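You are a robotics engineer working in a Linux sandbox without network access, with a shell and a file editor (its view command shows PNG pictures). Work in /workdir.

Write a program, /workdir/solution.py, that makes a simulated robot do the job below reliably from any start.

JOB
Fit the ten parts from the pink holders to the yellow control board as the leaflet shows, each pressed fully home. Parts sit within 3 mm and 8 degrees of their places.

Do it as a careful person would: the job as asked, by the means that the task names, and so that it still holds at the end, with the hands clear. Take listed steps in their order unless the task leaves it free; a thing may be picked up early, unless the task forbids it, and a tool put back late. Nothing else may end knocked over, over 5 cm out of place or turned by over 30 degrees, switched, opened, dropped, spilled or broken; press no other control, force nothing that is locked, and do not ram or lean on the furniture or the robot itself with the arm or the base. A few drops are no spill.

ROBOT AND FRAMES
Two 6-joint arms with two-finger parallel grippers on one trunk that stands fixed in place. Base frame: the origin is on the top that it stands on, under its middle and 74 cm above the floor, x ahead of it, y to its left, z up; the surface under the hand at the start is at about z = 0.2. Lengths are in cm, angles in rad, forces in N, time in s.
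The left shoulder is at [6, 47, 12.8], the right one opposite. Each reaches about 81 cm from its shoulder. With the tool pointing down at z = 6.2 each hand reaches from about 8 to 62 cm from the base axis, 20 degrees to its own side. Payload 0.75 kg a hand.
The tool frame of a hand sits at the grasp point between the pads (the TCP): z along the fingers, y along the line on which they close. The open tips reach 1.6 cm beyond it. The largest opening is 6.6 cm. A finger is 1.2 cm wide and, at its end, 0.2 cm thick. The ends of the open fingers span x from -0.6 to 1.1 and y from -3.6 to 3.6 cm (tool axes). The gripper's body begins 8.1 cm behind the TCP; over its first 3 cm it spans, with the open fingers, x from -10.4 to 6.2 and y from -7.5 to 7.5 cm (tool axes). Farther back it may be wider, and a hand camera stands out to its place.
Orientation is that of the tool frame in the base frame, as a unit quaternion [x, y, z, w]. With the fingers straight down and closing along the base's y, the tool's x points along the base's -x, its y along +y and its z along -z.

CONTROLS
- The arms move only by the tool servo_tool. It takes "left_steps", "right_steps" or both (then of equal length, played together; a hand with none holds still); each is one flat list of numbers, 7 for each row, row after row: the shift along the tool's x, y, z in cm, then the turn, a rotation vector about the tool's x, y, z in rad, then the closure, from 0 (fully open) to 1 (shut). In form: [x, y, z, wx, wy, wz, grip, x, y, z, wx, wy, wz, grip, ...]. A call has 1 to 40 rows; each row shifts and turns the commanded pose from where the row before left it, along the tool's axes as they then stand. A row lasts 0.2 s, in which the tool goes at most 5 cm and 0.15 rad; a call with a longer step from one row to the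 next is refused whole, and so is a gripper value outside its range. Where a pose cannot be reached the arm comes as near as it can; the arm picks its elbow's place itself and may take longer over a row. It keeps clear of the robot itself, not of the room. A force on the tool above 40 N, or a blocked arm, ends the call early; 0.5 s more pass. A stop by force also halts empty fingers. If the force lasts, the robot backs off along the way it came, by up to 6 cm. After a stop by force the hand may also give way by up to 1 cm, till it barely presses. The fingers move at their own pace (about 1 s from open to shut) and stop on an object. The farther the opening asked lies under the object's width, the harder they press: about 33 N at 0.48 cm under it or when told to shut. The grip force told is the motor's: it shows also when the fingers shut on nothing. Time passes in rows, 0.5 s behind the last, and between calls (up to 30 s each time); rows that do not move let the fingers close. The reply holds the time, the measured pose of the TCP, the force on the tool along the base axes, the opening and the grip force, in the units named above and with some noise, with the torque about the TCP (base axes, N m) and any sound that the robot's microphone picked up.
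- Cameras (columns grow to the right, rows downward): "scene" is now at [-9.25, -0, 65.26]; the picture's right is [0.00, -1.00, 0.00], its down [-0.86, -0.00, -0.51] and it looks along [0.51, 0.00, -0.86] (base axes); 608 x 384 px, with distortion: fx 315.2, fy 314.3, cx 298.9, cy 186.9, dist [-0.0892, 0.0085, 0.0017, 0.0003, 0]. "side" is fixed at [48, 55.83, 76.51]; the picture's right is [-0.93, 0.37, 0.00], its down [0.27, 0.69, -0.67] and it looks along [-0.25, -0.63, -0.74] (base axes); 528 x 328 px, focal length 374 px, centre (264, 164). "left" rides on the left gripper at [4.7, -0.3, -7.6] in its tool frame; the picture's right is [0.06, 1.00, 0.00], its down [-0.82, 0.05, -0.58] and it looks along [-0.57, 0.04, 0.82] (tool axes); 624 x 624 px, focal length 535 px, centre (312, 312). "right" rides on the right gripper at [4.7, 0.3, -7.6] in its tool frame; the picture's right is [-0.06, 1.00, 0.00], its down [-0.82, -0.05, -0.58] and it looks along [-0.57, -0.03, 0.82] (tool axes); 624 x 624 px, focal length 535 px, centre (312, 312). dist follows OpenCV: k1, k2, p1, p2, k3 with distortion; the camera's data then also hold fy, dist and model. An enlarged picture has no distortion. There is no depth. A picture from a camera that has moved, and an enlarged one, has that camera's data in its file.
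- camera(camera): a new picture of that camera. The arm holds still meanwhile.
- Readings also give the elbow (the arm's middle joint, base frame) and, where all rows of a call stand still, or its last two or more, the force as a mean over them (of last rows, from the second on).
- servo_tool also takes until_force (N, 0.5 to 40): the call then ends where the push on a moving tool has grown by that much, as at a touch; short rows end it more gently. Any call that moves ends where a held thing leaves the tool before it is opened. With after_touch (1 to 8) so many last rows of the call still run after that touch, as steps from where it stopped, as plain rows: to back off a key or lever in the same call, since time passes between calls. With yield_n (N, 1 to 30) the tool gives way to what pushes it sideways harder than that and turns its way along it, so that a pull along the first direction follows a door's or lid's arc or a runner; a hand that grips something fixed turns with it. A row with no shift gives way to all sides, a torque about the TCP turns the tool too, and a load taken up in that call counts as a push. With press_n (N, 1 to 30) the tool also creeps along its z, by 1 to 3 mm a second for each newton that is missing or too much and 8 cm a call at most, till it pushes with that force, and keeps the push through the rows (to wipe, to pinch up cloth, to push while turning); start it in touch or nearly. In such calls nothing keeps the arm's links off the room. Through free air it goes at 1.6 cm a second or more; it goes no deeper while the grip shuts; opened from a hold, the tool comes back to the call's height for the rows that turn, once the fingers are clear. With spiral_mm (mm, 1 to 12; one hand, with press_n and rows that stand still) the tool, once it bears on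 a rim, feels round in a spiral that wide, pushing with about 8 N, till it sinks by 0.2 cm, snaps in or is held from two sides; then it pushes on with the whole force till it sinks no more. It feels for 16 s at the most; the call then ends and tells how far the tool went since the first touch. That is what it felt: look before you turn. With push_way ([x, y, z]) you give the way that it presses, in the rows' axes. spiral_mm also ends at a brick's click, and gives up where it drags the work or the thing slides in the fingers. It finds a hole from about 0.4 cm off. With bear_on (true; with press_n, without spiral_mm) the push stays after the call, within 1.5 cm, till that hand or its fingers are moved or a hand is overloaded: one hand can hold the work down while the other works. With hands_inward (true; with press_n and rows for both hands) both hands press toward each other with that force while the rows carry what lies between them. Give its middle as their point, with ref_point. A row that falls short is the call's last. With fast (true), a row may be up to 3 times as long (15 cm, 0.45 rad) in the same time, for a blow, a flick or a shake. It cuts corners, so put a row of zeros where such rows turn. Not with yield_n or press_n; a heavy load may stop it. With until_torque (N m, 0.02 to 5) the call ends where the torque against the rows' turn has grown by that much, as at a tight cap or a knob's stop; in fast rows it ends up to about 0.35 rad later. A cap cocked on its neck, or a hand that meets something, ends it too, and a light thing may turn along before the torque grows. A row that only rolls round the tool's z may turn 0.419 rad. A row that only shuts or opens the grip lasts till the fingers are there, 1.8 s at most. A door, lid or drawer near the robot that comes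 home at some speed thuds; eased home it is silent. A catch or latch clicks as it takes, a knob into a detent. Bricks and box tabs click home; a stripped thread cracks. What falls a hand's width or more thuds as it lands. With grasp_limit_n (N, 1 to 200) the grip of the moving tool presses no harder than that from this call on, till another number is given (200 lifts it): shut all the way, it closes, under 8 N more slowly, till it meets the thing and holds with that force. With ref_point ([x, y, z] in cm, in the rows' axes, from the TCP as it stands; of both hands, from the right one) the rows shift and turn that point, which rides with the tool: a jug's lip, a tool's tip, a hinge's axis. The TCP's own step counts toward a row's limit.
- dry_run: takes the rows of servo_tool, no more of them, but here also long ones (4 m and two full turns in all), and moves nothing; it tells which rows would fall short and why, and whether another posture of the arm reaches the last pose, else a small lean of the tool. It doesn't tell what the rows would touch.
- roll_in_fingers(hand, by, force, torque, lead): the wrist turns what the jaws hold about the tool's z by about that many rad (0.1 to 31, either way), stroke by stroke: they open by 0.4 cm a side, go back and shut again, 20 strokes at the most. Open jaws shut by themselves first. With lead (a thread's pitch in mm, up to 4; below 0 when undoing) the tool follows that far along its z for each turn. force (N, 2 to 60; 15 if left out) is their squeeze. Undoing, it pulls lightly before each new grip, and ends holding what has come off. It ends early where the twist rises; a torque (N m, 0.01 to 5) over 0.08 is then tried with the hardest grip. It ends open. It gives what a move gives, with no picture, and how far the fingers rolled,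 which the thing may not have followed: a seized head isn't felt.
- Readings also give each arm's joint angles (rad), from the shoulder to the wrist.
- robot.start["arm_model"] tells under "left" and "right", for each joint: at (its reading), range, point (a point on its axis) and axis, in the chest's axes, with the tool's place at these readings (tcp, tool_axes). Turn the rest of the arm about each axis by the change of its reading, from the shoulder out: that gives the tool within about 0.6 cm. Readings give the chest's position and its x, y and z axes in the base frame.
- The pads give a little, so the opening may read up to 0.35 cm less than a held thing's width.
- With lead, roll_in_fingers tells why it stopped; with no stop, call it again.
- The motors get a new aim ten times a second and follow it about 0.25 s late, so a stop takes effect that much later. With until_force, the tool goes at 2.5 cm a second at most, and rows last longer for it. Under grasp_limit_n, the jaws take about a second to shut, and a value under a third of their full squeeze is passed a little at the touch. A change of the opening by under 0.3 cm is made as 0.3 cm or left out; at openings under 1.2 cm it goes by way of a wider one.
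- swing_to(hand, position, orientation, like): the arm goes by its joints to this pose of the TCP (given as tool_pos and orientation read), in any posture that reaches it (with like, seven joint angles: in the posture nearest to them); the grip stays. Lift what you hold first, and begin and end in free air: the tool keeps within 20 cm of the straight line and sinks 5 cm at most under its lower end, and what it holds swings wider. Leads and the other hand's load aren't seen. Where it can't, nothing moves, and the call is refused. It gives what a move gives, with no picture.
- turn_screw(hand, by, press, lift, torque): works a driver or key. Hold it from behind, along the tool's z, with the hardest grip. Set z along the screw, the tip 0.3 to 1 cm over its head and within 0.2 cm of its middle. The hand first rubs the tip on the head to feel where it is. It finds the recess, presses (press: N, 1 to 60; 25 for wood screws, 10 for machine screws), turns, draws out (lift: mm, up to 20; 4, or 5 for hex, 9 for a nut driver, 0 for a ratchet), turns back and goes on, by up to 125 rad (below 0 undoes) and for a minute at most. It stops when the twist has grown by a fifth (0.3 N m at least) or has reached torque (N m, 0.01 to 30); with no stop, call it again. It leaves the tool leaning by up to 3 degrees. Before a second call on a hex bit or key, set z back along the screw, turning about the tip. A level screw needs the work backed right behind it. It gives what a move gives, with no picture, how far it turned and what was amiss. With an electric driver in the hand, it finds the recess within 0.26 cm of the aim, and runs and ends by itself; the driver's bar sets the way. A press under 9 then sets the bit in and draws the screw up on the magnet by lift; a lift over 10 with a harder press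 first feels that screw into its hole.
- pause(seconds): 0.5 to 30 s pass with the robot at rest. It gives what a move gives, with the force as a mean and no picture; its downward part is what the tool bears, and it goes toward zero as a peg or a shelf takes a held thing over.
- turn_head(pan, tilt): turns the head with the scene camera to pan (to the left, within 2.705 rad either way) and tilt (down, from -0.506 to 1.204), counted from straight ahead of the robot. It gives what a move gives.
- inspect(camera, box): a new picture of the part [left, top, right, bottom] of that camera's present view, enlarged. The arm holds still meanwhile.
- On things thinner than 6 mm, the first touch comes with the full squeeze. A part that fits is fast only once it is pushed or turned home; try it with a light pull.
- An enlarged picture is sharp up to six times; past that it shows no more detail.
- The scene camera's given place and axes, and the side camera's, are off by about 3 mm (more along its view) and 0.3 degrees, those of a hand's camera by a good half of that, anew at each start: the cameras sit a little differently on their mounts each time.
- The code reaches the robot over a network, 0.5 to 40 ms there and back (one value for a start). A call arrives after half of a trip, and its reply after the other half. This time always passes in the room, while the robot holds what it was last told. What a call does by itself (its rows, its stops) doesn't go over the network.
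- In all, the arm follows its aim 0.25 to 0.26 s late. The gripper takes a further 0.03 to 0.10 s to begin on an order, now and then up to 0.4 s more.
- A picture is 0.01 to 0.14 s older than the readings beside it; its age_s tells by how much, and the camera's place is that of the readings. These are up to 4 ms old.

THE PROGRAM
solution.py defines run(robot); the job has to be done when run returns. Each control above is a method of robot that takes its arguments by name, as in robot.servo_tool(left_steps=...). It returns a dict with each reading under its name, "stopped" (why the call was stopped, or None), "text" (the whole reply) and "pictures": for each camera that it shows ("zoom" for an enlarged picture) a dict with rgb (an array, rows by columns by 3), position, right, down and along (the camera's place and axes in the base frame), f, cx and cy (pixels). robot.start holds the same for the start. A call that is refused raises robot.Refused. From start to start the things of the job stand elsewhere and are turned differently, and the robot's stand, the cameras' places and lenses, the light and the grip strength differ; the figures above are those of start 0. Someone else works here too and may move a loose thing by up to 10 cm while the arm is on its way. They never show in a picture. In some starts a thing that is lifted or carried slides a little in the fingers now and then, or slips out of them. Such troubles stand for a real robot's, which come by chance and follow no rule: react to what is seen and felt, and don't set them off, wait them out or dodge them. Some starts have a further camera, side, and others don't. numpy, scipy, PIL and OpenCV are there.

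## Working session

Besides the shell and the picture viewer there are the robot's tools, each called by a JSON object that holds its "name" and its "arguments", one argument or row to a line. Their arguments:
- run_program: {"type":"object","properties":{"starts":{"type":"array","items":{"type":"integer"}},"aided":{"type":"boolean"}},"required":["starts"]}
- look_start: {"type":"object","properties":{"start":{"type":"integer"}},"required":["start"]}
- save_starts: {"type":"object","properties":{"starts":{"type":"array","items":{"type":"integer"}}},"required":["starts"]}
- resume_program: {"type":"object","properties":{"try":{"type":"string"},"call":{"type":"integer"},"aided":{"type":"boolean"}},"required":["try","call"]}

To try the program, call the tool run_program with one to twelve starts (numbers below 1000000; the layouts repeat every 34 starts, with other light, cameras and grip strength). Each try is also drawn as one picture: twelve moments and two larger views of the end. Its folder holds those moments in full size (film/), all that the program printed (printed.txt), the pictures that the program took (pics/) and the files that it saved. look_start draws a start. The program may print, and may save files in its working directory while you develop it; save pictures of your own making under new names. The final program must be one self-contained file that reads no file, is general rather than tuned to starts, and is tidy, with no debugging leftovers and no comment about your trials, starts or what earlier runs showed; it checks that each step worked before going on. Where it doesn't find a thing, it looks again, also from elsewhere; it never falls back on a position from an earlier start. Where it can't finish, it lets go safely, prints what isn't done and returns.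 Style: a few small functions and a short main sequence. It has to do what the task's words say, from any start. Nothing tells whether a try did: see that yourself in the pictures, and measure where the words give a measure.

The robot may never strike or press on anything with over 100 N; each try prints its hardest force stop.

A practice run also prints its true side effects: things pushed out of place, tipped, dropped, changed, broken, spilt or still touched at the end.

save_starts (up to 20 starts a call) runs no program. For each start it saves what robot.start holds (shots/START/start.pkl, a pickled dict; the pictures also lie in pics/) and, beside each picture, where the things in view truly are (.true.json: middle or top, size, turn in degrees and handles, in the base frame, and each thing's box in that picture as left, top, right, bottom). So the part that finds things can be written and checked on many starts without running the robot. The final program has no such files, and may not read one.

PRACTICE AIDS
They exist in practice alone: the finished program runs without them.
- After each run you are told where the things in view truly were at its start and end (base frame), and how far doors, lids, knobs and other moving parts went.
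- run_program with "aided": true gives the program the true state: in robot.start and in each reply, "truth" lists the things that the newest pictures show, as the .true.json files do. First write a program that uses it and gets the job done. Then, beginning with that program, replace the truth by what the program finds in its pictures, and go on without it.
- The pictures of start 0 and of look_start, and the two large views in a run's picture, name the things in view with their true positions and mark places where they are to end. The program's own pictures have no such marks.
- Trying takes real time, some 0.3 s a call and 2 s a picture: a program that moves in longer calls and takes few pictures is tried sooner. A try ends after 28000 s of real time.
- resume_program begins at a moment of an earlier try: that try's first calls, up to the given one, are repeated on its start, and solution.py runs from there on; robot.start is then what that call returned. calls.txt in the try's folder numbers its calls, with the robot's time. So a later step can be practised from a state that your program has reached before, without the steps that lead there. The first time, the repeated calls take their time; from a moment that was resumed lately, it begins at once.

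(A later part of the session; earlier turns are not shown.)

```bash
cd /workdir; cat src/60_cell.py src/70_plans.py
```

```text
# ---------------------------------------------------------------- the table as the cameras see it

MAP_SCALE = 6
MAP = grid(np.arange(5, 64, 1 / MAP_SCALE), np.arange(-50, 46, 1 / MAP_SCALE))
Sighting = collections.namedtuple("Sighting", "evidence quality pose part place")


class Chart:
    """The table as from above, at one height, pieced together from views that share an eye."""

    def __init__(self, views, height):
        self.eye, self.height = views[0].eye, height
        points = np.dstack([MAP, np.full(MAP.shape[:2], height)])
        self.image = np.zeros(points.shape, "f4")
        for view in views:
            pixels = view.pixels(points)
            self.image[view.inside(pixels)] = view.colours(pixels)[view.inside(pixels)]

    def cover(self, solids):
        """The cells in which nothing appears, or one of these solids other than the bare board, its plate and the holders."""
        mask = (self.image.sum(2) == 0).astype("u1")
        for paint, corners, _ in sorted(solids, key=lambda solid: solid[1][:, 2].max()):
            bare = paint in ("pink", "yellow", "plate")
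            corners = corners[corners[:, 2] > corners[:, 2].max() - 0.1] if bare else corners
            hull = cv2.convexHull(((on_ray(self.eye, corners, self.height)[:, :2] - MAP[0, 0]) * MAP_SCALE).round().astype("i4"))
            cv2.fillConvexPoly(mask, hull, int(not bare))
            cv2.polylines(mask, [hull], True, 1)
        return cv2.dilate(mask, np.ones((3, 3)))

    def outlines(self, mask, least):
        """The outlines, in cm, of a mask's regions that are larger than `least`."""
        contours = cv2.findContours(mask.astype("u1"), cv2.RETR_EXTERNAL, cv2.CHAIN_APPROX_SIMPLE)[0]
        return [(MAP[0, 0] + contour[:, 0] / MAP_SCALE).astype("f4") for contour in contours
                if cv2.contourArea(contour) > least * MAP_SCALE**2]

    def foreground(self, solids):
        """How surely each cell shows a small thing that is none of the solids.

        Such a thing's colour goes on far in no direction, and its edges run all ways."""
        light, free = np.log(self.image + 20), 1 - self.cover(solids).astype("f4")
        contrast = np.inf
        for angle in np.arange(16) * PI / 8:
            steps = [np.round(reach * MAP_SCALE * np.array([np.sin(angle), np.cos(angle)])).astype(int) for reach in (3, 5.5)]
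            far = [((np.roll(light * free[..., None], step, (0, 1)) - light) ** 2).mean(2) for step in steps]
            contrast = np.minimum(contrast, np.maximum(*far))
        odd = (1 - np.exp(-contrast / 0.1**2)) * free
        xx, yy, xy = gradients(self.image)
        weight = cv2.dilate(odd, np.ones((3, 3))) * cv2.erode(free, np.ones((3, 3))) / (xx + yy + 0.03**2)
        xx, yy, xy = [cv2.GaussianBlur(moment * weight, (0, 0), 1.1 * MAP_SCALE) for moment in (xx, yy, xy)]
        return odd * np.minimum(1, (xx * yy - xy * xy) / 0.15**2)

    def candidates(self, part, foreground, count):
        """The places of things, those with most of the part's colour first."""
        paints = part.shape.paint[:2 if part.name == "display" else 1]
        like = np.max([likeness(self.image, np.minimum(paint + glare, 255)) for paint in paints
                       for glare in (0, 75 * (np.ptp(paint) > 90))], axis=0)
        score = cv2.GaussianBlur(foreground * (like + 0.1), (0, 0), 0.9 * MAP_SCALE)
        peaks = (score == cv2.dilate(score, np.ones((3 * MAP_SCALE + 1,) * 2))) & (score > max(0.02, score.max() / 2 / count))
        return [np.array([*place, self.height]) for place in MAP[peaks][np.argsort(-score[peaks])[:count]]]


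def find_holders(views):
    chart, solids = Chart(views, HOLDER_HEIGHT), []
    red, green, blue = chart.image.transpose(2, 0, 1)
    for outline in chart.outlines((red > 1.17 * green) & (blue > 0.85 * green) & (red < 1.7 * green) & (red > 90), 80):
        centre, size, angle = cv2.minAreaRect(outline)
        T = frame(rot(z=np.radians(angle) + PI / 2 * (size[1] > size[0])), [centre[0] + 0.3, centre[1], MAT])
        view = min(views, key=lambda view: norm(view.pixels(T[:3, 3]) - view.size / 2))
        T = fit(HOLDER, T, [view], (1, 1, 0.02, 0.003, 0.003, 0.1), (12, 8, 5, 3))
        dbg.say("holder", T[:3, 3], np.degrees(rotvec(T)[2]), size) #DBG
        solids += placed(HOLDER.solids, T)
    return solids


def find_leaflets(views, board):
    """Wedges that lean back from the long edges, behind the board, at which paper meets the darker mats."""
    light = Chart(views, MAT).image.min(2)
    before = np.roll(cv2.dilate(light, np.ones((1, 11))), 7, axis=1)
    step = np.clip(np.roll(cv2.blur(light, (3, 1)), -3, axis=1) - before, 0, 40) - 14
    step = np.where(before > 0, step, 0) - 50 * (np.abs(MAP[..., 0] - board[0, 3] - 21) > 8).astype("f4")
    solids = []
    for _ in range(2):
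        options = []
        for slope in np.arange(-0.16, 0.17, 0.02):
            sheared = cv2.remap(step, ((MAP - MAP[0, 0] + MAP[..., ::-1] * [slope, 0]) * MAP_SCALE).astype("f4"), None, cv2.INTER_LINEAR)
            sums = cv2.blur(np.pad(sheared, ((18 * MAP_SCALE,) * 2, (0, 0))), (1, 42 * MAP_SCALE), borderType=cv2.BORDER_CONSTANT)
            _, best, _, cell = cv2.minMaxLoc(sums)
            options.append((best, slope, *MAP[0, 0] + np.array(cell) / MAP_SCALE - [0, 18]))
        best, slope, x, middle = max(options)
        dbg.say("leaflet", best, x + slope * middle, middle, np.degrees(slope)) #DBG
        if best > 2:
            solids.append(("paper", np.array([[x + slope * y + back, y, z] for y in (middle - 21.7, middle + 21.7)
                                              for back, z in ((0, 0), (12, 27), (21, 0))]), 0.0))
            step[np.abs(MAP[..., 1] - middle) < 22] = -14
    return solids


def find_bystanders(views):
    """Prisms round the things on the green mat, which belong to another job."""
    chart = Chart(views, 0.8)
    red, green, blue = chart.image.transpose(2, 0, 1)
    bare = (green > 1.35 * red) & (green > 1.1 * blue)
    inside = np.zeros(bare.shape, "u1")
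    for outline in chart.outlines(bare, 150):
        cv2.fillConvexPoly(inside, cv2.convexHull(((outline - MAP[0, 0]) * MAP_SCALE).astype("i4")), 1)
    things = cv2.morphologyEx(cv2.erode(inside, np.ones((7, 7))) & ~bare, cv2.MORPH_OPEN, np.ones((5, 5)))
    return [("paper", np.array([[*corner, z] for corner in cv2.boxPoints(cv2.minAreaRect(outline)) for z in (0, 2.4)]), 0.0)
            for outline in chart.outlines(things, 1.5)]


class Cell:
    """The robot and what is known of the table."""

    def __init__(self, robot, parts):
        self.robot, self.reply, self.parts = robot, robot.start, parts
        self.board, self.correction, self.gain = None, np.eye(4), np.ones(3)
        self.scenery, self.bystanders, self.loose, self.fitted = [], [], {}, []
        self.sightings, self.mistakes, self.setbacks = [], [], 0
        self.arms = {side: Arm(self, side) for side in SHOULDERS}
        self.rebuild()

    def rebuild(self):
        """Gathers all that is in the way."""
        self.fixed = ROBOT_BULK + self.scenery + (placed(BOARD_BULK, self.board) if self.board is not None else [])
        for part in self.fitted:
            self.fixed += placed(part.bulk, self.board @ part.seat)
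        loose = [solid for part, T in self.loose.items() for solid in placed(part.bulk, T)]
        self.world = Shape(self.fixed + self.bystanders + loose, 0.7)

    def on_board(self):
        return [(part.shape, self.board @ part.seat) for part in self.fitted]

    def view(self, target, zoom):
        local = apply(inv(self.correction @ camera_pose(self.overview)), target)
        reply = self.robot.inspect(camera="scene", box=zoom_box(self.overview, local, zoom))
        picture = reply["pictures"]["zoom"]
        view = View(picture, self.correction @ camera_pose(picture), self.gain)
        dbg.shot(view, picture, reply, None) #DBG
        return view

    def photograph(self):
        """Views of the whole table, with both arms out of the way."""
        for arm in self.arms.values():
            arm.park()
        return [self.view(np.array([x, y, 0]), 2.3) for x in (18, 44) for y in (-24, 20)]

    def find_board(self):
        self.reply = self.robot.turn_head(pan=0.0, tilt=1.0)
        self.overview = self.robot.camera(camera="scene")["pictures"]["scene"]
        chart = Chart(self.photograph(), BOARD_HEIGHT)
        yellow = (chart.image[..., :2].min(2) > 2 * chart.image[..., 2] + 15).astype("f4")
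        column, row = cv2.minMaxLoc(cv2.blur(yellow, (14 * MAP_SCALE, 22 * MAP_SCALE)))[3]
        T = shift(*MAP[row, column], BOARD_HEIGHT)
        for _ in range(2):
            view = self.view(T[:3, 3], 4)
            T, share = fit_board(view, T, 48)
            self.gain = self.gain * white_balance(view, T)
        dbg.draw("board", view, [(BOARD, T)], share, self.gain, T[:3, 3]) #DBG
        if share < 0.25:
            raise Setback("the control board is not to be seen")
        self.board = frame(rot(z=rotvec(T)[2]), on_ray(view.eye, T[:3, 3], BOARD_HEIGHT))
        self.correction = self.board @ inv(T) @ self.correction
        self.survey()

    def survey(self):
        """Takes new pictures of the table, and seeks more widely for the parts that it is not sure of at first."""
        views = self.photograph()
        self.scenery, self.bystanders, self.loose = find_holders(views) + find_leaflets(views, self.board), [], {}
        chart, hands = Chart(views, 1.2), [solid for arm in self.arms.values() for solid in placed(arm.hand.solids, arm.pose())]
        fresh = []
        for count, least in ((3, 0.62), (8, 0.42)):
            self.rebuild()
            foreground = chart.foreground(self.world.solids + hands)
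            fresh += [self.sight(part, place, fresh) for part in self.parts if part not in self.fitted and part not in self.loose
                      for place in chart.candidates(part, foreground, count)]
            self.loose = self.explain(fresh, least)
        hidden = [seen._replace(evidence=min(seen.evidence, 4)) for seen in self.sightings
                  if seen.quality > 0.55 and seen.part not in self.fitted and not any(new is seen for new in fresh)]
        self.sightings = sorted(fresh + hidden, key=lambda seen: -seen.evidence)
        self.loose = self.explain(self.sightings, 0.42)
        self.bystanders = [solid for solid in find_bystanders(views) if all(
            norm(solid[1].mean(0) - apply(T, part.middle)) > 2.5 for part, T in self.loose.items())]
        self.rebuild()
        dbg.stock(self, chart) #DBG

    def explain(self, sightings, least):
        """Puts each thing down as the part that explains it best; returns those parts' poses."""
        poses = {}
        for seen in sorted(sightings, key=lambda seen: -seen.evidence):
            place = apply(seen.pose, seen.part.middle)
            if (seen.evidence > 2 and seen.quality > least and seen.part not in poses and not self.mistaken(seen.part, place)
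                    and all(norm(place - apply(T, other.middle)) > 1.5 for other, T in poses.items())):
                poses[seen.part] = seen.pose
        return poses

    def sight(self, part, place, fresh):
        """How the part would lie if it were the thing at this place; known already where nothing has moved."""
        for seen in fresh + self.sightings:
            if seen.part is part and norm(seen.place - place) < 0.3:
                return seen
        view = self.view(place, 6)
        view.blockers = [(self.world, np.eye(4))]
        seen = Sighting(*search(part, view, place, self.world, part.rests)[0], part, place)
        dbg.draw("sighting " + part.name, view, [(part.shape, seen.pose)], seen.evidence, seen.quality, place, dbg.error(view, part, seen.pose)) #DBG
        return seen

    def forget(self, place):
        self.sightings = [seen for seen in self.sightings if norm((apply(seen.pose, seen.part.middle) - place)[:2]) > 2]

    def mistaken(self, part, place):
        """Whether closer looks have left no hope that the part is at this place."""
        return sum(other is part and norm((place - spot)[:2]) < 1.2 for other, spot in self.mistakes) > 1

    def nearest_arm(self, place):
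        return min(self.arms.values(), key=lambda arm: norm(place - SHOULDERS[arm.side]))


# ---------------------------------------------------------------- choosing grasps and poses

Grasp = collections.namedtuple("Grasp", "cost tool width opening")
Meeting = collections.namedtuple("Meeting", "cost grasp pose")
BY_THE_TABLE = 8.0


def grasps(part, toward, limit):
    """Ways to pinch the part, cheapest first, with the tool at most `limit` off a direction in the part's frame."""
    half, found = part.body / 2, []
    sides = [(spin[:3, 0], part.body[0]) for spin in part.spins] if part.round else [
        (sign * axis, width) for axis, width in zip(np.eye(3)[:2], part.body) for sign in (1, -1)]
    for closing, width in sides + [(sign * UP, 2 * (part.body[2] - part.middle[2])) for sign in (1, -1)]:
        if abs(closing @ toward) > np.sin(min(limit, 0.7)):
            continue
        centre = part.middle if closing[2] else half[2] * UP
        face, unsteady = face_points(part, closing), 2.5 * abs(closing[2]) + 0.12 * (part.body[:2].max() / width - 1)
        straight = unit(toward - closing * (closing @ toward))
        for tilt in np.arange(-4, 5) * 0.2:
            approach = rot(*closing * tilt) @ straight
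            off = np.arccos(np.clip(approach @ toward, -1, 1))
            if off > limit:
                continue
            R = np.c_[np.cross(closing, approach), closing, approach]
            deep, wide = [np.min(half / (np.abs(R[:, k]) + 1e-6)) for k in (2, 0)]
            for depth, aside in itertools.product({min(deep - short, 2 - deep) for short in (0.1, 0.22, 0.35, 0.55, 0.8, 1.2)}, (0, -0.45, 0.45)):
                across, behind = np.abs(face @ R[:, 0] - aside * wide), depth - face @ approach
                area = 0.01 * np.count_nonzero((behind > 0) & (across < 0.6 + 0.3 * behind)) * (1 + part.round)
                cost = unsteady + 1.2 * off + 1.5 * max(0, 1.2 - area) + 0.2 * (deep - depth) + abs(aside)
                tool = frame(R, centre + (depth - TIP) * approach + (aside * wide - 0.25) * R[:, 0])
                found += [Grasp(cost + extra, tool, width, round(min(width + spare, OPENING), 1))
                          for spare, extra in ((1.4, 0), (0.7, 0.5)) if area > 0.3]
    return sorted(found, key=lambda grasp: grasp.cost)


def face_points(part, closing):
    """Points, a millimetre apart and counted from its middle, of the face on which a pad can bear."""
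    first = np.array([1.0, 0, 0]) if closing[2] else UP
    axes = np.array([first, np.cross(closing, first)])
    half = np.abs(axes) @ part.body / 2 - 0.08
    if part.round:
        half = np.array([half[0] * (0.7 if closing[2] else 1), 0.7 if closing[2] else 0.3])
    return grid(*(np.arange(0.05 - extent, extent, 0.1) for extent in half)).reshape(-1, 2) @ axes


def strain(arm, T, margin=0.0):
    """The cost of an awkward posture."""
    q = arm.solve(T) - arm.offset
    room = leeway(arm.side, q)
    return np.inf if room < 0.02 + margin else 4 * max(0, 0.15 - room) + 3 * max(0, 0.85 - q[2]) + 2 * max(0, 0.6 - q[4])


def tightness(gap, least, ample):
    """The cost of passing this close."""
    return np.inf if gap < least else 1.5 * max(0, ample - gap) / (ample - least)


def plan_insertion(arm, part, tool, width, margin=0.0):
    """The cost of seating the part with this grasp, and the seat, in the turn that suits best."""
    best, slant = (np.inf, None), np.arccos(np.clip(-tool[2, 2], -1, 1))
    lever = norm(apply(tool, [0.25, 0, 1.0])[:2])
    for spin in part.spins if slant < 0.7 - margin else ():
        seat = arm.cell.board @ part.seat @ spin
        T = seat @ tool
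        facing_out = unit(part.seat[:2, 3] + [0.01, 0]) @ -T[:2, 0]
        cost = 1.5 * slant + lever + strain(arm, T, margin) + strain(arm, shift(z=4) @ T, margin) + 0.2 * (1 + facing_out)
        if cost < best[0]:
            cost += tightness(clearance(hand_shape(round(width + 0.8, 1)), T, arm.cell.world), margin - 0.03, 0.45)
            best = (cost, seat) if cost < best[0] else best
    return best


def receiving_grasps(arm, part):
    """The grasps from above with which this arm can seat the part, cheapest first."""
    found, known = [], {}
    for grasp in grasps(part, -UP, 0.45):
        if norm(apply(grasp.tool, [0.25, 0, 1.0])[:2]) < 0.7:
            kind = tuple((grasp.tool[2] if len(part.spins) > 1 else grasp.tool.ravel()).round(2)) + (grasp.width,)
            if kind not in known:
                known[kind] = plan_insertion(arm, part, grasp.tool, grasp.width, 0.08)[0]
            found += [grasp._replace(cost=grasp.cost + known[kind])] * bool(known[kind] < np.inf)
    return sorted(found, key=lambda grasp: grasp.cost)


def plan_meeting(giver, tool, width, offers, margin=0.0):
    """The taker's grasp and the part's pose for handing it over low above the free table, or None."""
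    taker, hand, usable = giver.other, hand_shape(round(width, 1)), []
    for offer in offers:
        if len(usable) >= 4 and offer.cost >= sorted(grasp.cost for grasp in usable)[3]:
            break
        gap, relative = np.inf, inv(tool) @ offer.tool
        for opening, back in [(offer.width, 0)] + [(offer.opening, back) for back in (0, 1.5, 3.2, 5)]:
            gap = min(gap, clearance(hand_shape(round(opening, 1)), relative @ shift(z=-back), hand))
            if gap < 0.03 + 2 * margin:
                break
        else:
            usable.append(offer._replace(cost=offer.cost + (2 if margin else 1) * tightness(gap, 0.03, 0.45)))
    inward, options = -np.sign(SHOULDERS[giver.side][1]) * PI / 2, []
    for offer in sorted(usable, key=lambda grasp: grasp.cost)[:4]:
        for swing, slant, roll in itertools.product((-1, -0.6, 0, 0.6, 1), (0.45, 0.8, 1.15, 1.5), np.arange(12) * PI / 6):
            R = rot(z=inward + swing) @ rot(y=PI - slant) @ rot(z=roll) @ tool[:3, :3].T
            facing = R @ offer.tool[:3, 2]
            if facing[2] < 0.15 and facing[1] * inward < 0.1:
                for x, z in ((15, 9), (17, 14), (22, 18)):
                    T = frame(R, (x, 0, z))
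                    cost = offer.cost + 0.08 * z + strain(giver, T @ tool, margin) + strain(taker, T @ offer.tool, margin)
                    options += [Meeting(cost, offer, T)] * bool(cost < np.inf)
    for meeting in sorted(options, key=lambda option: option.cost)[:60]:
        poses = [(arm, meeting.pose @ grip @ shift(z=-back))
                 for arm, grip in ((giver, tool), (taker, meeting.grasp.tool)) for back in (0, 5)]
        if all(arm.leeway(T) > 0.03 + margin and apply(T, hand.corners)[:, 2].min() > 3
               and clearance(hand, T, arm.cell.world) > 2 for arm, T in poses):
            return meeting
    return None


def plan_pick(arm, part, T):
    """The best grasp of a loose part, or None; its cost counts the whole way to the socket."""
    floor = np.clip(apply(T, part.shape.corners)[:, 2].min(), MAT - 0.4, MAT)
    offers, options = None, []
    for grasp in grasps(part, T[:3, :3].T @ -UP, 0.85):
        if len(options) >= 200 or (options and grasp.cost > min(option.cost for option in options) + 4):
            break
        tool, hand = T @ grasp.tool, hand_shape(grasp.opening)
        cost = grasp.cost + tightness(apply(tool, hand.corners)[:, 2].min() - floor, 0.04, 0.05)
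        cost += cost < np.inf and strain(arm, tool) + strain(arm, tool @ shift(z=-5))
        if cost < np.inf:
            gap = min(clearance(hand, tool @ shift(z=-back), arm.cell.world) for back in (0, 1.5, 4))
            cost += tightness(gap, -0.1, 0.5) + 20 * max(0, 0.12 - gap)
            cost += 1.5 * sum(alike(tool, missed, 1.2) for missed in arm.misses)
        options += [grasp._replace(cost=cost)] * bool(cost < np.inf)
    best, tried = None, []
    for grasp in sorted(options, key=lambda option: option.cost):
        if (best and grasp.cost + 1 > best.cost) or len(tried) == 24:
            break
        if any(norm(difference(grasp.tool, other) * [1, 1, 1, 1.5, 1.5, 1.5]) < 0.4 for other in tried):
            continue
        tried.append(grasp.tool)
        rest = plan_insertion(arm, part, grasp.tool, grasp.width, 0.08)[0]
        if rest == np.inf:
            offers = receiving_grasps(arm.other, part) if offers is None else offers
            meeting = plan_meeting(arm, grasp.tool, grasp.width, offers, 0.06)
            rest = 1 + meeting.cost if meeting else np.inf
        grasp = grasp._replace(cost=grasp.cost + min(rest, BY_THE_TABLE + layings(part, grasp.tool, grasp.width)[0][0]))
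        best = grasp if best is None or grasp.cost < best.cost else best
    return best


def best_pick(cell, part, T):
    """The arm that had best take the part and its grasp; no grasp if neither can get at it."""
    plans = [(arm, grasp) for arm in cell.arms.values() if (grasp := plan_pick(arm, part, T))]
    dbg.say("plans", [(arm.side, round(float(grasp.cost), 1)) for arm, grasp in plans]) #DBG
    return min(plans, key=lambda plan: plan[1].cost, default=(cell.nearest_arm(T[:3, 3]), None))


def layings(part, tool, width):
    """Ways to set down the part from this grasp, cheapest first: cost, the part's direction that is up, its height.

    The part tips over onto the face that is lowest, which had better not be its top."""
    hand, found = hand_shape(round(min(width + 1.2, OPENING), 1)).corners, []
    spare = np.where(hand[:, 2] < 0, 1.0, 0.05)
    for lean in itertools.product((0, -0.25, 0.25, -0.5, 0.5, -0.7, 0.7), np.arange(-1.05, 1.1, 0.15)):
        up = tool[:3, :3] @ rot(*lean) @ -UP
        lowest = (part.shape.corners @ up).min()
        drop = max(0, lowest - (apply(tool, hand) @ up - spare).min())
        face = np.abs(up / part.body).argmax()
        fall = np.arccos(min(1, norm(up[:2]) if part.round and face < 2 else abs(up[face])))
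        awkward = 5 * np.clip(4 + 3 * np.abs(up / part.body)[:2].max() * part.body[2] / up[2], 0, 1) if up[2] < 0 else 0
        found.append((3 * drop + 1.5 * fall + awkward + 0.5 * norm(lean) + 0.5 * (face == 1), up, MAT + drop - lowest))
    return sorted(found, key=lambda laying: laying[0])


def plan_parking(arm, part, held):
    """The tool pose that sets the held part down on the free table where both arms reach it."""
    cell, hand, options = arm.cell, hand_shape(round(min(arm.gap + 1.2, OPENING), 1)), []
    spots = np.array([[x, y, 3.0] for x in (12, 15, 18, 21) for y in range(-16, 17, 4)])
    crowding = np.maximum(0, 5.5 - np.minimum(cell.world.distance(spots), cell.world.distance(spots - 2.5 * UP)))
    crowding += 0.08 * np.abs(spots[:, 1]) + 0.1 * np.abs(spots[:, 0] - 16)
    for cost, up, height in layings(part, inv(held), arm.gap)[:16]:
        for i, yaw in itertools.product(np.argsort(crowding)[:5], np.arange(12) * PI / 6):
            R = rot(z=yaw) @ raising(up)
            T = frame(R, [*(spots[i] - R @ part.middle)[:2], height]) @ inv(held)
            options.append((cost + crowding[i] + sum(strain(arm, pose) for pose in (T, shift(z=4) @ T, T @ shift(z=-4))), T))
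    for cost, T in sorted(options, key=lambda option: option[0]):
        if cost < np.inf and min(clearance(hand, T @ shift(z=-back), cell.world) for back in (0, 4)) > 1:
            return T
    raise Setback(f"no room to lay the {part.name} down")
```

```bash
cd /workdir; cat src/80_skills.py
```

```text
# ---------------------------------------------------------------- finding and taking a part

class Track:
    """Where a part is, and the evidence gathered so far for that pose and for each of its twins."""

    def __init__(self, part, pose):
        self.part, self.pose, self.votes = part, pose, np.zeros(len(part.twins))
        self.width, self.quality, self.evidence = None, 0.0, 0.0

    def update(self, view, spread, anchor=np.eye(4), vote=True):
        """Refines the pose, which is kept relative to the anchor, and tells how well the view bears it out."""
        part = self.part
        T, patch = follow(part, anchor @ self.pose, view, spread, anchor[:3, :3])
        if vote and part.twins[1:]:
            poses = [fit(part.shape, T @ twin, [view], spread, (4, 3), axes=anchor[:3, :3]) for twin in part.twins]
            self.votes += [patch.evidence(pose) for pose in poses]
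            T, self.votes = poses[self.votes.argmax()], np.roll(self.votes, -self.votes.argmax())
        self.pose, self.quality, self.evidence = inv(anchor) @ T, quality(part.shape, T, view), patch.evidence(T)
        dbg.draw("track " + part.name, view, [(part.shape, T)], self.quality, self.votes[1:] - self.votes[0], dbg.error(view, part, T)) #DBG
        return self.quality


def scout(cell, part):
    """Looks over the table with the hand cameras for a part that the scene camera does not show."""
    near_board = [apply(cell.board, [x, y, -2]) for x, y in ((9, 7), (9, -7), (0, 13), (0, -13), (0, 0))]
    for spot in near_board + [np.array([x, y, 0.5]) for y in (-36, -16, 4, 24) for x in (14, 30, 46)]:
        arm = cell.nearest_arm(spot)
        arm.other.park()
        arm.open(OPENING)
        try:
            arm.look(spot, np.arctan2(*(cell.board[:3, 3] - spot)[1::-1]), slant=0.2, distance=24)
        except Setback:
            continue
        view = arm.view()
        known = cell.world.solids + [("paper", corners, 0) for _, corners, _ in placed(view.blockers[0][0].solids, view.tool)]
        view.blockers.append((cell.world, np.eye(4)))
        chart = Chart([view], 1.2)
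        for place in chart.candidates(part, chart.foreground(known), 3):
            evidence, share, T = search(part, view, place, cell.world, part.rests)[0]
            dbg.draw("scout " + part.name, view, [(part.shape, T)], evidence, share, place, dbg.error(view, part, T)) #DBG
            if evidence > 3.5 and share > 0.4 and not cell.mistaken(part, apply(T, part.middle)):
                return T
    cell.mistakes = [mistake for mistake in cell.mistakes if mistake[0] is not part]
    raise Setback(f"the {part.name} is nowhere to be seen")


def guess_pose(cell, part):
    """The likeliest pose of a loose part, which from here on no longer counts as being in the way."""
    guess = cell.loose.pop(part, None)
    cell.rebuild()
    if guess is not None:
        return guess
    others = [apply(T, other.middle) for other, T in cell.loose.items()]
    for seen in cell.sightings:
        place = apply(seen.pose, seen.part.middle)
        if seen.part is part and seen.evidence > 1.5 and not cell.mistaken(part, place) and all(
                norm(place - other) > 1.5 for other in others):
            return seen.pose
    return scout(cell, part)


def close_view(arm, part, T, heading):
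    place, corners = apply(T, part.middle), apply(T, part.shape.corners)
    arm.look(place, heading, drawback=lambda eye: 8 * arm.cell.world.hides(eye, corners).mean())
    view = arm.view(place, 1.6)
    view.blockers.append((arm.cell.world, np.eye(4)))
    return view


def has_colour(cell, part, views, T):
    """Whether the thing at this pose has the part's hue rather than that of another part of the same shape."""
    def hue(colour):
        return np.arctan2(colour @ [0, 0.866, -0.866], colour @ [1, -0.5, -0.5])
    inner = apply(T, (np.array(list(itertools.product((-0.3, 0, 0.3), repeat=3))) + UP / 2) * part.body)
    seen = np.median([hue(view.colours(view.pixels(inner)[None])[0]) for view in views])
    paints = [other.shape.paint[0] for other in cell.parts if np.allclose(other.body, part.body)]
    dbg.say("hue", part.name, np.degrees(seen)) #DBG
    return (max(paints, key=lambda paint: np.cos(hue(paint) - seen)) == part.shape.paint[0]).all()


def examine(arm, part, guess):
    """Looks at a loose part from two sides and tells how it lies."""
    cell, place, spread = arm.cell, apply(guess, part.middle), (0.3, 0.3, 0.3, 0.08, 0.08, 0.08)
    arm.other.park()
    arm.open(OPENING)
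    along = place - SHOULDERS[arm.side] if abs(guess[2, 2]) > 0.9 else guess[:3, 2]
    first = close_view(arm, part, guess, np.arctan2(along[1], along[0]) + 0.5 + 1.1 * cell.setbacks)
    found = search_closely(part, first, place, cell.world)
    dbg.draw("examine " + part.name, first, [(part.shape, found[0][2])], found[0][1], np.array([f[0] for f in found[:5]]), dbg.error(first, part, found[0][2])) #DBG
    if found[0][0] > 2:
        second = close_view(arm, part, found[0][2], np.arctan2(first.pose[1, 2], first.pose[0, 2]) + 2.2)
        again = [(evidence, *follow(part, T, second, spread)) for evidence, _, T in found[:6]]
        track, results = Track(part, max(again, key=lambda entry: entry[0] + entry[2].evidence(entry[1]))[1]), []
        for view, vote in ((second, True), (first, True), (second, False)):
            results.append((track.update(view, spread, vote=vote), track.evidence))
        shares, evidences = zip(*results[1:])
        dbg.say("verdict", np.array(shares), np.array(evidences)) #DBG
        if min(shares) > 0.48 and min(evidences) > 1.5 and sum(evidences) > 8 and has_colour(cell, part, (first, second), track.pose):
            return track
    cell.mistakes += [(part, place)] * (1 if found[0][0] > 5 else 2)
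    raise Setback(f"the {part.name} is not where it seemed to be")


def squared(part, held):
    """The nearest pose in the fingers in which the gripped faces lie flat on the pads."""
    across = held[1, :3]
    k = np.abs(across).argmax()
    normal = unit(across * ([1, 1, 0] if part.round and k < 2 else np.eye(3)[k]))
    return held @ shift(*part.middle) @ turn(*np.cross(normal, across)) @ shift(*-part.middle)


def close_in(arm, track, grasp, anchor):
    """Brings the open hand round the part, looking at it again on the way, and shuts it."""
    part, pose = track.part, track.pose
    arm.open(grasp.opening)
    arm.travel(anchor() @ pose @ grasp.tool @ shift(z=-5))
    for back, spread in ((5, 0.45), (2.2, 0.2)):
        arm.settle(anchor() @ pose @ grasp.tool @ shift(z=-back), 0.3)
        view = arm.view()
        view.blockers.append((arm.cell.world, np.eye(4)))
        if track.update(view, (spread, spread, spread, 0.05, 0.05, 0.05), anchor()) < 0.38:
            raise Setback(f"lost sight of the {part.name}")
        pose = min((track.pose @ twin for twin in part.twins), key=lambda T: norm(rotvec(inv(T) @ pose)))
    arm.settle(anchor() @ pose @ grasp.tool, 0.12, pace=0.6)
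    dbg.say("grasp", difference(arm.pose(), anchor() @ pose @ grasp.tool)) #DBG
    held = squared(part, inv(arm.pose()) @ anchor() @ track.pose)
    held[1, 3] -= apply(held, part.middle)[1]
    arm.open(0)
    dbg.say("gap", arm.gap, grasp.width) #DBG
    if not max(0.08, grasp.width - 0.55) < arm.gap < grasp.width + 0.4:
        arm.open(grasp.opening)
        raise Setback(f"missed the {part.name}")
    track.pose, track.width, track.quality, arm.held = held, grasp.width, np.inf, track


def check_hold(arm, view=None):
    """Measures anew how the part sits in the fingers, and seeks it more widely where it may have slid."""
    track, part, spread = arm.held, arm.held.part, (0.15, 0.15, 0.15, 0.006, 0.06, 0.006)
    if arm.gap < 0.06:
        arm.held = None
        raise Setback(f"the {part.name} has slipped out")
    view, before = view or arm.view(), track.quality
    track.pose = squared(part, track.pose)
    if track.update(view, spread, view.tool, vote=before == np.inf) < min(0.85 * before, 0.7):
        T = view.tool @ track.pose
        patch = Patch(part, view, apply(T, part.middle), 1.2)
        slid = [patch.slide(view.tool @ shift(z=1 + z) @ turn(y=pitch) @ shift(z=-1) @ track.pose, view.tool[:3, 2])
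                for pitch in np.arange(-0.75, 0.8, 0.15) for z in (-0.4, 0, 0.4, 0.8)]
        poses = [fit(part.shape, pose, [view], spread, axes=view.tool[:3, :3]) for _, pose in sorted(slid, key=lambda s: -s[0])[:4]]
        best = max(poses, key=patch.evidence)
        if patch.evidence(best) > patch.evidence(T) + 2.5:
            dbg.say("SLID", patch.evidence(best), patch.evidence(T), difference(inv(view.tool) @ best, track.pose)) #DBG
            track.pose = inv(view.tool) @ best
            track.update(view, spread, view.tool, vote=False)
    dbg.say("held", track.pose[:3, 3], arm.gap) #DBG
    if track.quality < 0.3 or abs(arm.gap - track.width) > 0.7:
        raise Setback(f"the {part.name} sits askew in the fingers")


def back_off(arm, distance):
    """Draws the hand back along its fingers."""
    arm.glide(arm.pose() @ shift(z=-distance), learn=False)


def lift(arm, height):
    """Raises the hand, leaning to or from the shoulder where the arm needs the room."""
    T = arm.pose()
    outward = unit(np.r_[(T[:3, 3] - SHOULDERS[arm.side])[:2], 0])
    goals = [shift(*UP * height + outward * lean * height) @ T for lean in (0, 0.4, -0.4, 0.8, -0.8)]
    arm.glide(max(goals, key=lambda goal: min(arm.leeway(goal), 0.02)), 1.5, learn=False)


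def pick(cell, part):
    """Takes a loose part; returns the arm that holds it."""
    guess = guess_pose(cell, part)
    track = examine(best_pick(cell, part, guess)[0], part, guess)
    arm, grasp = best_pick(cell, part, track.pose)
    dbg.plan(cell, part, track.pose) #DBG
    if not grasp:
        raise Setback(f"no way to get at the {part.name}")
    dbg.say("pick", arm.side, grasp.cost, grasp.width, grasp.opening, grasp.tool[:3, 2], grasp.tool[:3, 3]) #DBG
    arm.other.park()
    cell.forget(apply(track.pose, part.middle))
    arm.misses.append(track.pose @ grasp.tool)
    close_in(arm, track, grasp, lambda: np.eye(4))
    before = arm.pose()
    back_off(arm, 3)
    if norm((arm.pose() - before)[:3, 3]) < 1:
        let_go(arm, 1.0, 4)
        raise Setback(f"the {part.name} does not come free")
    lift(arm, 4)
    check_hold(arm)
    return arm


def let_go(arm, spare, distance):
    arm.held = None
    arm.open(min(OPENING, arm.gap + spare))
    back_off(arm, distance)


def put_down(arm):
    goal = plan_parking(arm, arm.held.part, arm.held.pose)
    dbg.say("PUT DOWN", arm.held.part.name, goal[:3, 3], goal[:3, 2], (goal @ arm.held.pose)[2, :3]) #DBG
    arm.travel(shift(z=4) @ goal)
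    arm.glide(shift(z=1.5) @ goal)
    arm.glide(shift(z=-0.15) @ goal, 0.5, learn=False)
    let_go(arm, 1.2, 4)
    lift(arm, 3)


def hand_over(giver):
    """Passes the held part to the other hand, if that can take it from above. Returns the arm that has it then."""
    taker, track = giver.other, giver.held
    offers = receiving_grasps(taker, track.part)
    for _ in range(3):
        before, meeting = track.pose, plan_meeting(giver, inv(track.pose), track.width, offers)
        if meeting is None:
            break
        dbg.say("meeting", meeting.cost, meeting.grasp.width, meeting.grasp.tool[:3, 2], meeting.grasp.tool[:3, 3], meeting.pose[:3, 3]) #DBG
        giver.travel(meeting.pose @ inv(track.pose))
        check_hold(giver)
        if alike(track.pose, before, 0.4):
            close_in(taker, track, meeting.grasp, giver.pose)
            let_go(giver, 1.6, 5)
            check_hold(taker)
            giver.park()
            return taker
    return giver


# ---------------------------------------------------------------- seating a part

def watch(arm, part):
    """Brings the other hand's camera to where it sees a part in or over its socket from another side than this one."""
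    cell, tool = arm.cell, arm.pose()
    seat = cell.board @ part.seat
    points = apply(seat @ shift(z=0.5), part.shape.points[::12])
    hand = Shape(placed(arm.hand.solids, shift(z=-2) @ tool), 5)
    own, outward = unit((tool @ arm.mount - seat)[:3, 3]), np.sign(SHOULDERS[arm.other.side][1])

    def drawback(eye):
        way = unit(eye - seat[:3, 3])
        hidden = (cell.world.hides(eye, points) | hand.hides(eye, points)).mean()
        return 5 * hidden + 2 * (way @ own) ** 2 + 1.5 * abs(way @ tool[:3, 0]) + 20 * max(0, -way[1] * outward)
    arm.other.open(OPENING)
    arm.other.look(seat[:3, 3] + UP, None, 0.9, 22, drawback)


def two_views(arm, part, T):
    """Both hand cameras' views of a part that has about this pose at its socket."""
    views = [arm.board_view([(part.shape, T)])]
    return views + [arm.other.board_view([(part.shape, T)], T[:3, 3], 1.5)]


class Approach:
    """Steers the tip of a held part into its socket."""

    def __init__(self, arm, seat):
        self.arm, self.seat, self.track, self.part = arm, seat, arm.held, arm.held.part
        self.mouth, self.trim = apply(seat, self.part.tip + self.part.stroke * UP), np.zeros(3)

    @property
    def tip(self):
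        return apply(self.track.pose, self.part.tip)

    def measure(self):
        """Finds with both cameras how the part sits in the fingers. Tells how far its tip is under the socket's mouth."""
        track, shape, spread = self.track, self.part.shape, (0.3, 0.1, 0.3, 0.05, 0.12, 0.03)
        views = two_views(self.arm, self.part, self.arm.pose() @ track.pose)
        tool, best = views[0].tool, (0.0, None)
        for pitch, slide in [(0, 0), *itertools.product((0, -0.15, 0.15, -0.3, 0.3), (0, -0.4, 0.4))]:
            T = fit(shape, tool @ shift(z=1 + slide) @ turn(y=pitch) @ shift(z=-1) @ track.pose, views, spread, (12, 8, 5, 3, 3), axes=tool[:3, :3])
            best = max(best, (np.mean([quality(shape, T, view) for view in views]), T), key=lambda entry: entry[0])
            if best[0] > 0.72:
                break
        for view in views * (best[1] is not None): dbg.draw("two " + self.part.name, view, [(shape, best[1])], quality(shape, best[1], view), dbg.error(view, self.part, best[1])) #DBG
        if best[0] < 0.4:
            check_hold(self.arm)
            raise Setback(f"lost sight of the {self.part.name}")
        dbg.say("MEASURE", best[0], pitch, dbg.state['share'], difference(inv(tool) @ best[1], track.pose), "off", apply(best[1], self.part.tip) - self.mouth, np.degrees(rotvec(best[1] @ inv(self.seat)))) #DBG
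        track.pose = inv(tool) @ best[1]
        return (self.mouth - apply(tool, self.tip))[2]

    def hover(self, aside, height):
        goal = shift(*aside + self.trim) @ self.seat @ shift(z=self.part.stroke + height) @ inv(self.track.pose)
        if self.arm.leeway(goal) < -0.1 or norm(self.trim) > 1.5 or not self.arm.glide(goal, 0.4, learn=False):
            raise Setback(f"the {self.part.name} cannot be brought over its socket")

    def error(self, aside, height):
        view = self.arm.board_view([(self.part.shape, self.arm.pose() @ self.track.pose)])
        error = apply(view.tool, self.tip) - self.mouth - aside - height * UP
        dbg.say("seat", dbg.state['share'], "off", error) #DBG
        return error

    def lower(self, aside):
        """Comes down till the tip hovers close over the aim, then lets it sink. Tells how far under the mouth it got."""
        self.hover(aside, 1.0)
        self.measure()
        for attempt in range(6):
            self.hover(aside, 1.0)
            self.hover(aside, 0.25)
            error = self.error(aside, 0.25)
            self.trim -= error * (0.8 if norm(error[:2]) > 0.2 else 0.4)
            if norm(error[:2]) < 0.06 + 0.012 * attempt:
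                break
        self.arm.dive(error[2] + 0.4, 6, self.tip)
        depth = self.measure()
        dbg.say("DIVE", aside[:2], attempt, error, depth, self.arm.cell.reply[self.arm.side + "_contact_force"]) #DBG
        return depth

    def enter(self):
        """Finds the hole and presses the part into it. Tells whether it snapped home."""
        self.measure()
        self.hover(np.zeros(3), 1.6)
        self.trim -= 0.8 * self.error(np.zeros(3), 1.6)
        for attempt, (x, y) in enumerate(((0, 0), (0, 0), (0, 0), (0.07, 0), (-0.07, 0), (0, 0.07), (0, -0.07), (0, 0))):
            depth = self.lower(np.array([x, y, 0]))
            if 0.03 < depth < 0.25:
                self.arm.push(17, self.tip, rest=4)
                depth = self.measure()
                dbg.say("DIVE2", depth) #DBG
            if depth > (0.07 if attempt else 0.1):
                snapped = self.arm.press((17, 22, 26, 30, 34), self.tip)
                if snapped or self.measure() > (0.2 if attempt else 0.3):
                    return snapped
        raise Setback(f"the {self.part.name} does not go in")


def insert(arm, seat):
    """Puts the held part into its socket, presses it and lets go. Tells whether it snapped home."""
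    track = arm.held
    arm.travel(seat @ shift(z=track.part.stroke + 2.8) @ inv(track.pose))
    dbg.checkpoint(arm.cell, f"hover{arm.cell.parts.index(track.part)}_{dbg.state['calls']}") #DBG
    check_hold(arm)
    watch(arm, track.part)
    snapped = Approach(arm, seat).enter()
    let_go(arm, 1.0, 4)
    return snapped


def standing(cell, views, part):
    """How far a part stands above its seat; None if the views do not show it in its socket."""
    seat = cell.board @ part.seat
    patches = [Patch(part, view, apply(seat, part.middle), 1.0) for view in views]
    T = max((seat @ shift(z=z) for z in np.arange(-0.1, part.stroke + 0.1, 0.05)),
            key=lambda T: sum(patch.score(T)[0] for patch in patches))
    T = fit(part.shape, T, views, (0.03, 0.03, 0.3, 0.02, 0.02, 0.02), (5, 3, 3))
    for view, patch in zip(views, patches): dbg.draw("STANDING " + part.name, view, [(part.shape, T)], difference(T, seat)[2], quality(part.shape, T, view), difference(T, seat), patch.evidence(T)) #DBG
    there = any(quality(part.shape, T, patch.view) > 0.48 and patch.evidence(T) > 1 for patch in patches)
    return (T - seat)[2, 3] if there and norm((T - seat)[:2, 3]) < 0.2 else None


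def tamp(cell, part, proud, forces):
    """Presses on top of a part with the shut fingertips. Returns the arm that did."""
    tip, top = np.array([0.25, 0, TIP]), cell.board @ part.seat @ shift(z=part.body[2] + proud)
    options = [(strain(arm, T) + strain(arm, shift(z=4) @ T) + norm(lean) + tightness(clearance(hand_shape(0.0), T, cell.world), 0, 1), arm, T)
               for arm in cell.arms.values() for yaw in (-PI / 2, PI / 2) for lean in itertools.product((0, -0.3, 0.3), repeat=2)
               for T in [top @ turn(*lean) @ turn(z=yaw) @ frame(DOWN) @ shift(*-tip)]]
    _, arm, goal = min(options, key=lambda option: option[0])
    arm.other.park()
    arm.travel(shift(z=3) @ goal)
    arm.open(0)
    arm.board_view([(part.shape, cell.board @ part.seat)])
    for height in (1.2, 0.4):
        arm.settle(shift(z=height) @ goal, 0.1, pace=0.4)
    arm.dive(0.6, 6, tip)
    arm.press(forces, tip)
    back_off(arm, 4)
    arm.open(OPENING)
    return arm


def secure(arm, part, snapped):
    """Sees to it that a part in its socket is fully home. Tells whether it is in its socket at all."""
    cell = arm.cell
    for forces, allowed in (((20, 27, 33), 0.12 if snapped else -1), ((25, 48), 0.18), ((25, 60), 0.22), ((), 0.28)):
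        if arm.other.parked:
            watch(arm, part)
        proud = standing(cell, two_views(arm, part, cell.board @ part.seat), part)
        if proud is None:
            return False
        if proud < allowed:
            cell.fitted.append(part)
            cell.rebuild()
            lift(arm, 4)
            return True
        if forces:
            arm = tamp(cell, part, proud, forces)
    raise Setback(f"the {part.name} does not go fully home")


def found_in_socket(cell, part):
    """Whether the part is in its socket already, as after a slip; it is then pressed home."""
    place = (cell.board @ part.seat)[:3, 3]
    view = cell.view(place, 6)
    view.blockers = cell.on_board() + [(BOARD, cell.board)]
    if standing(cell, [view], part) is None:
        return False
    arm = cell.nearest_arm(place)
    arm.open(OPENING)
    arm.look(place, 0.0, distance=15)
    return secure(arm, part, False)
```

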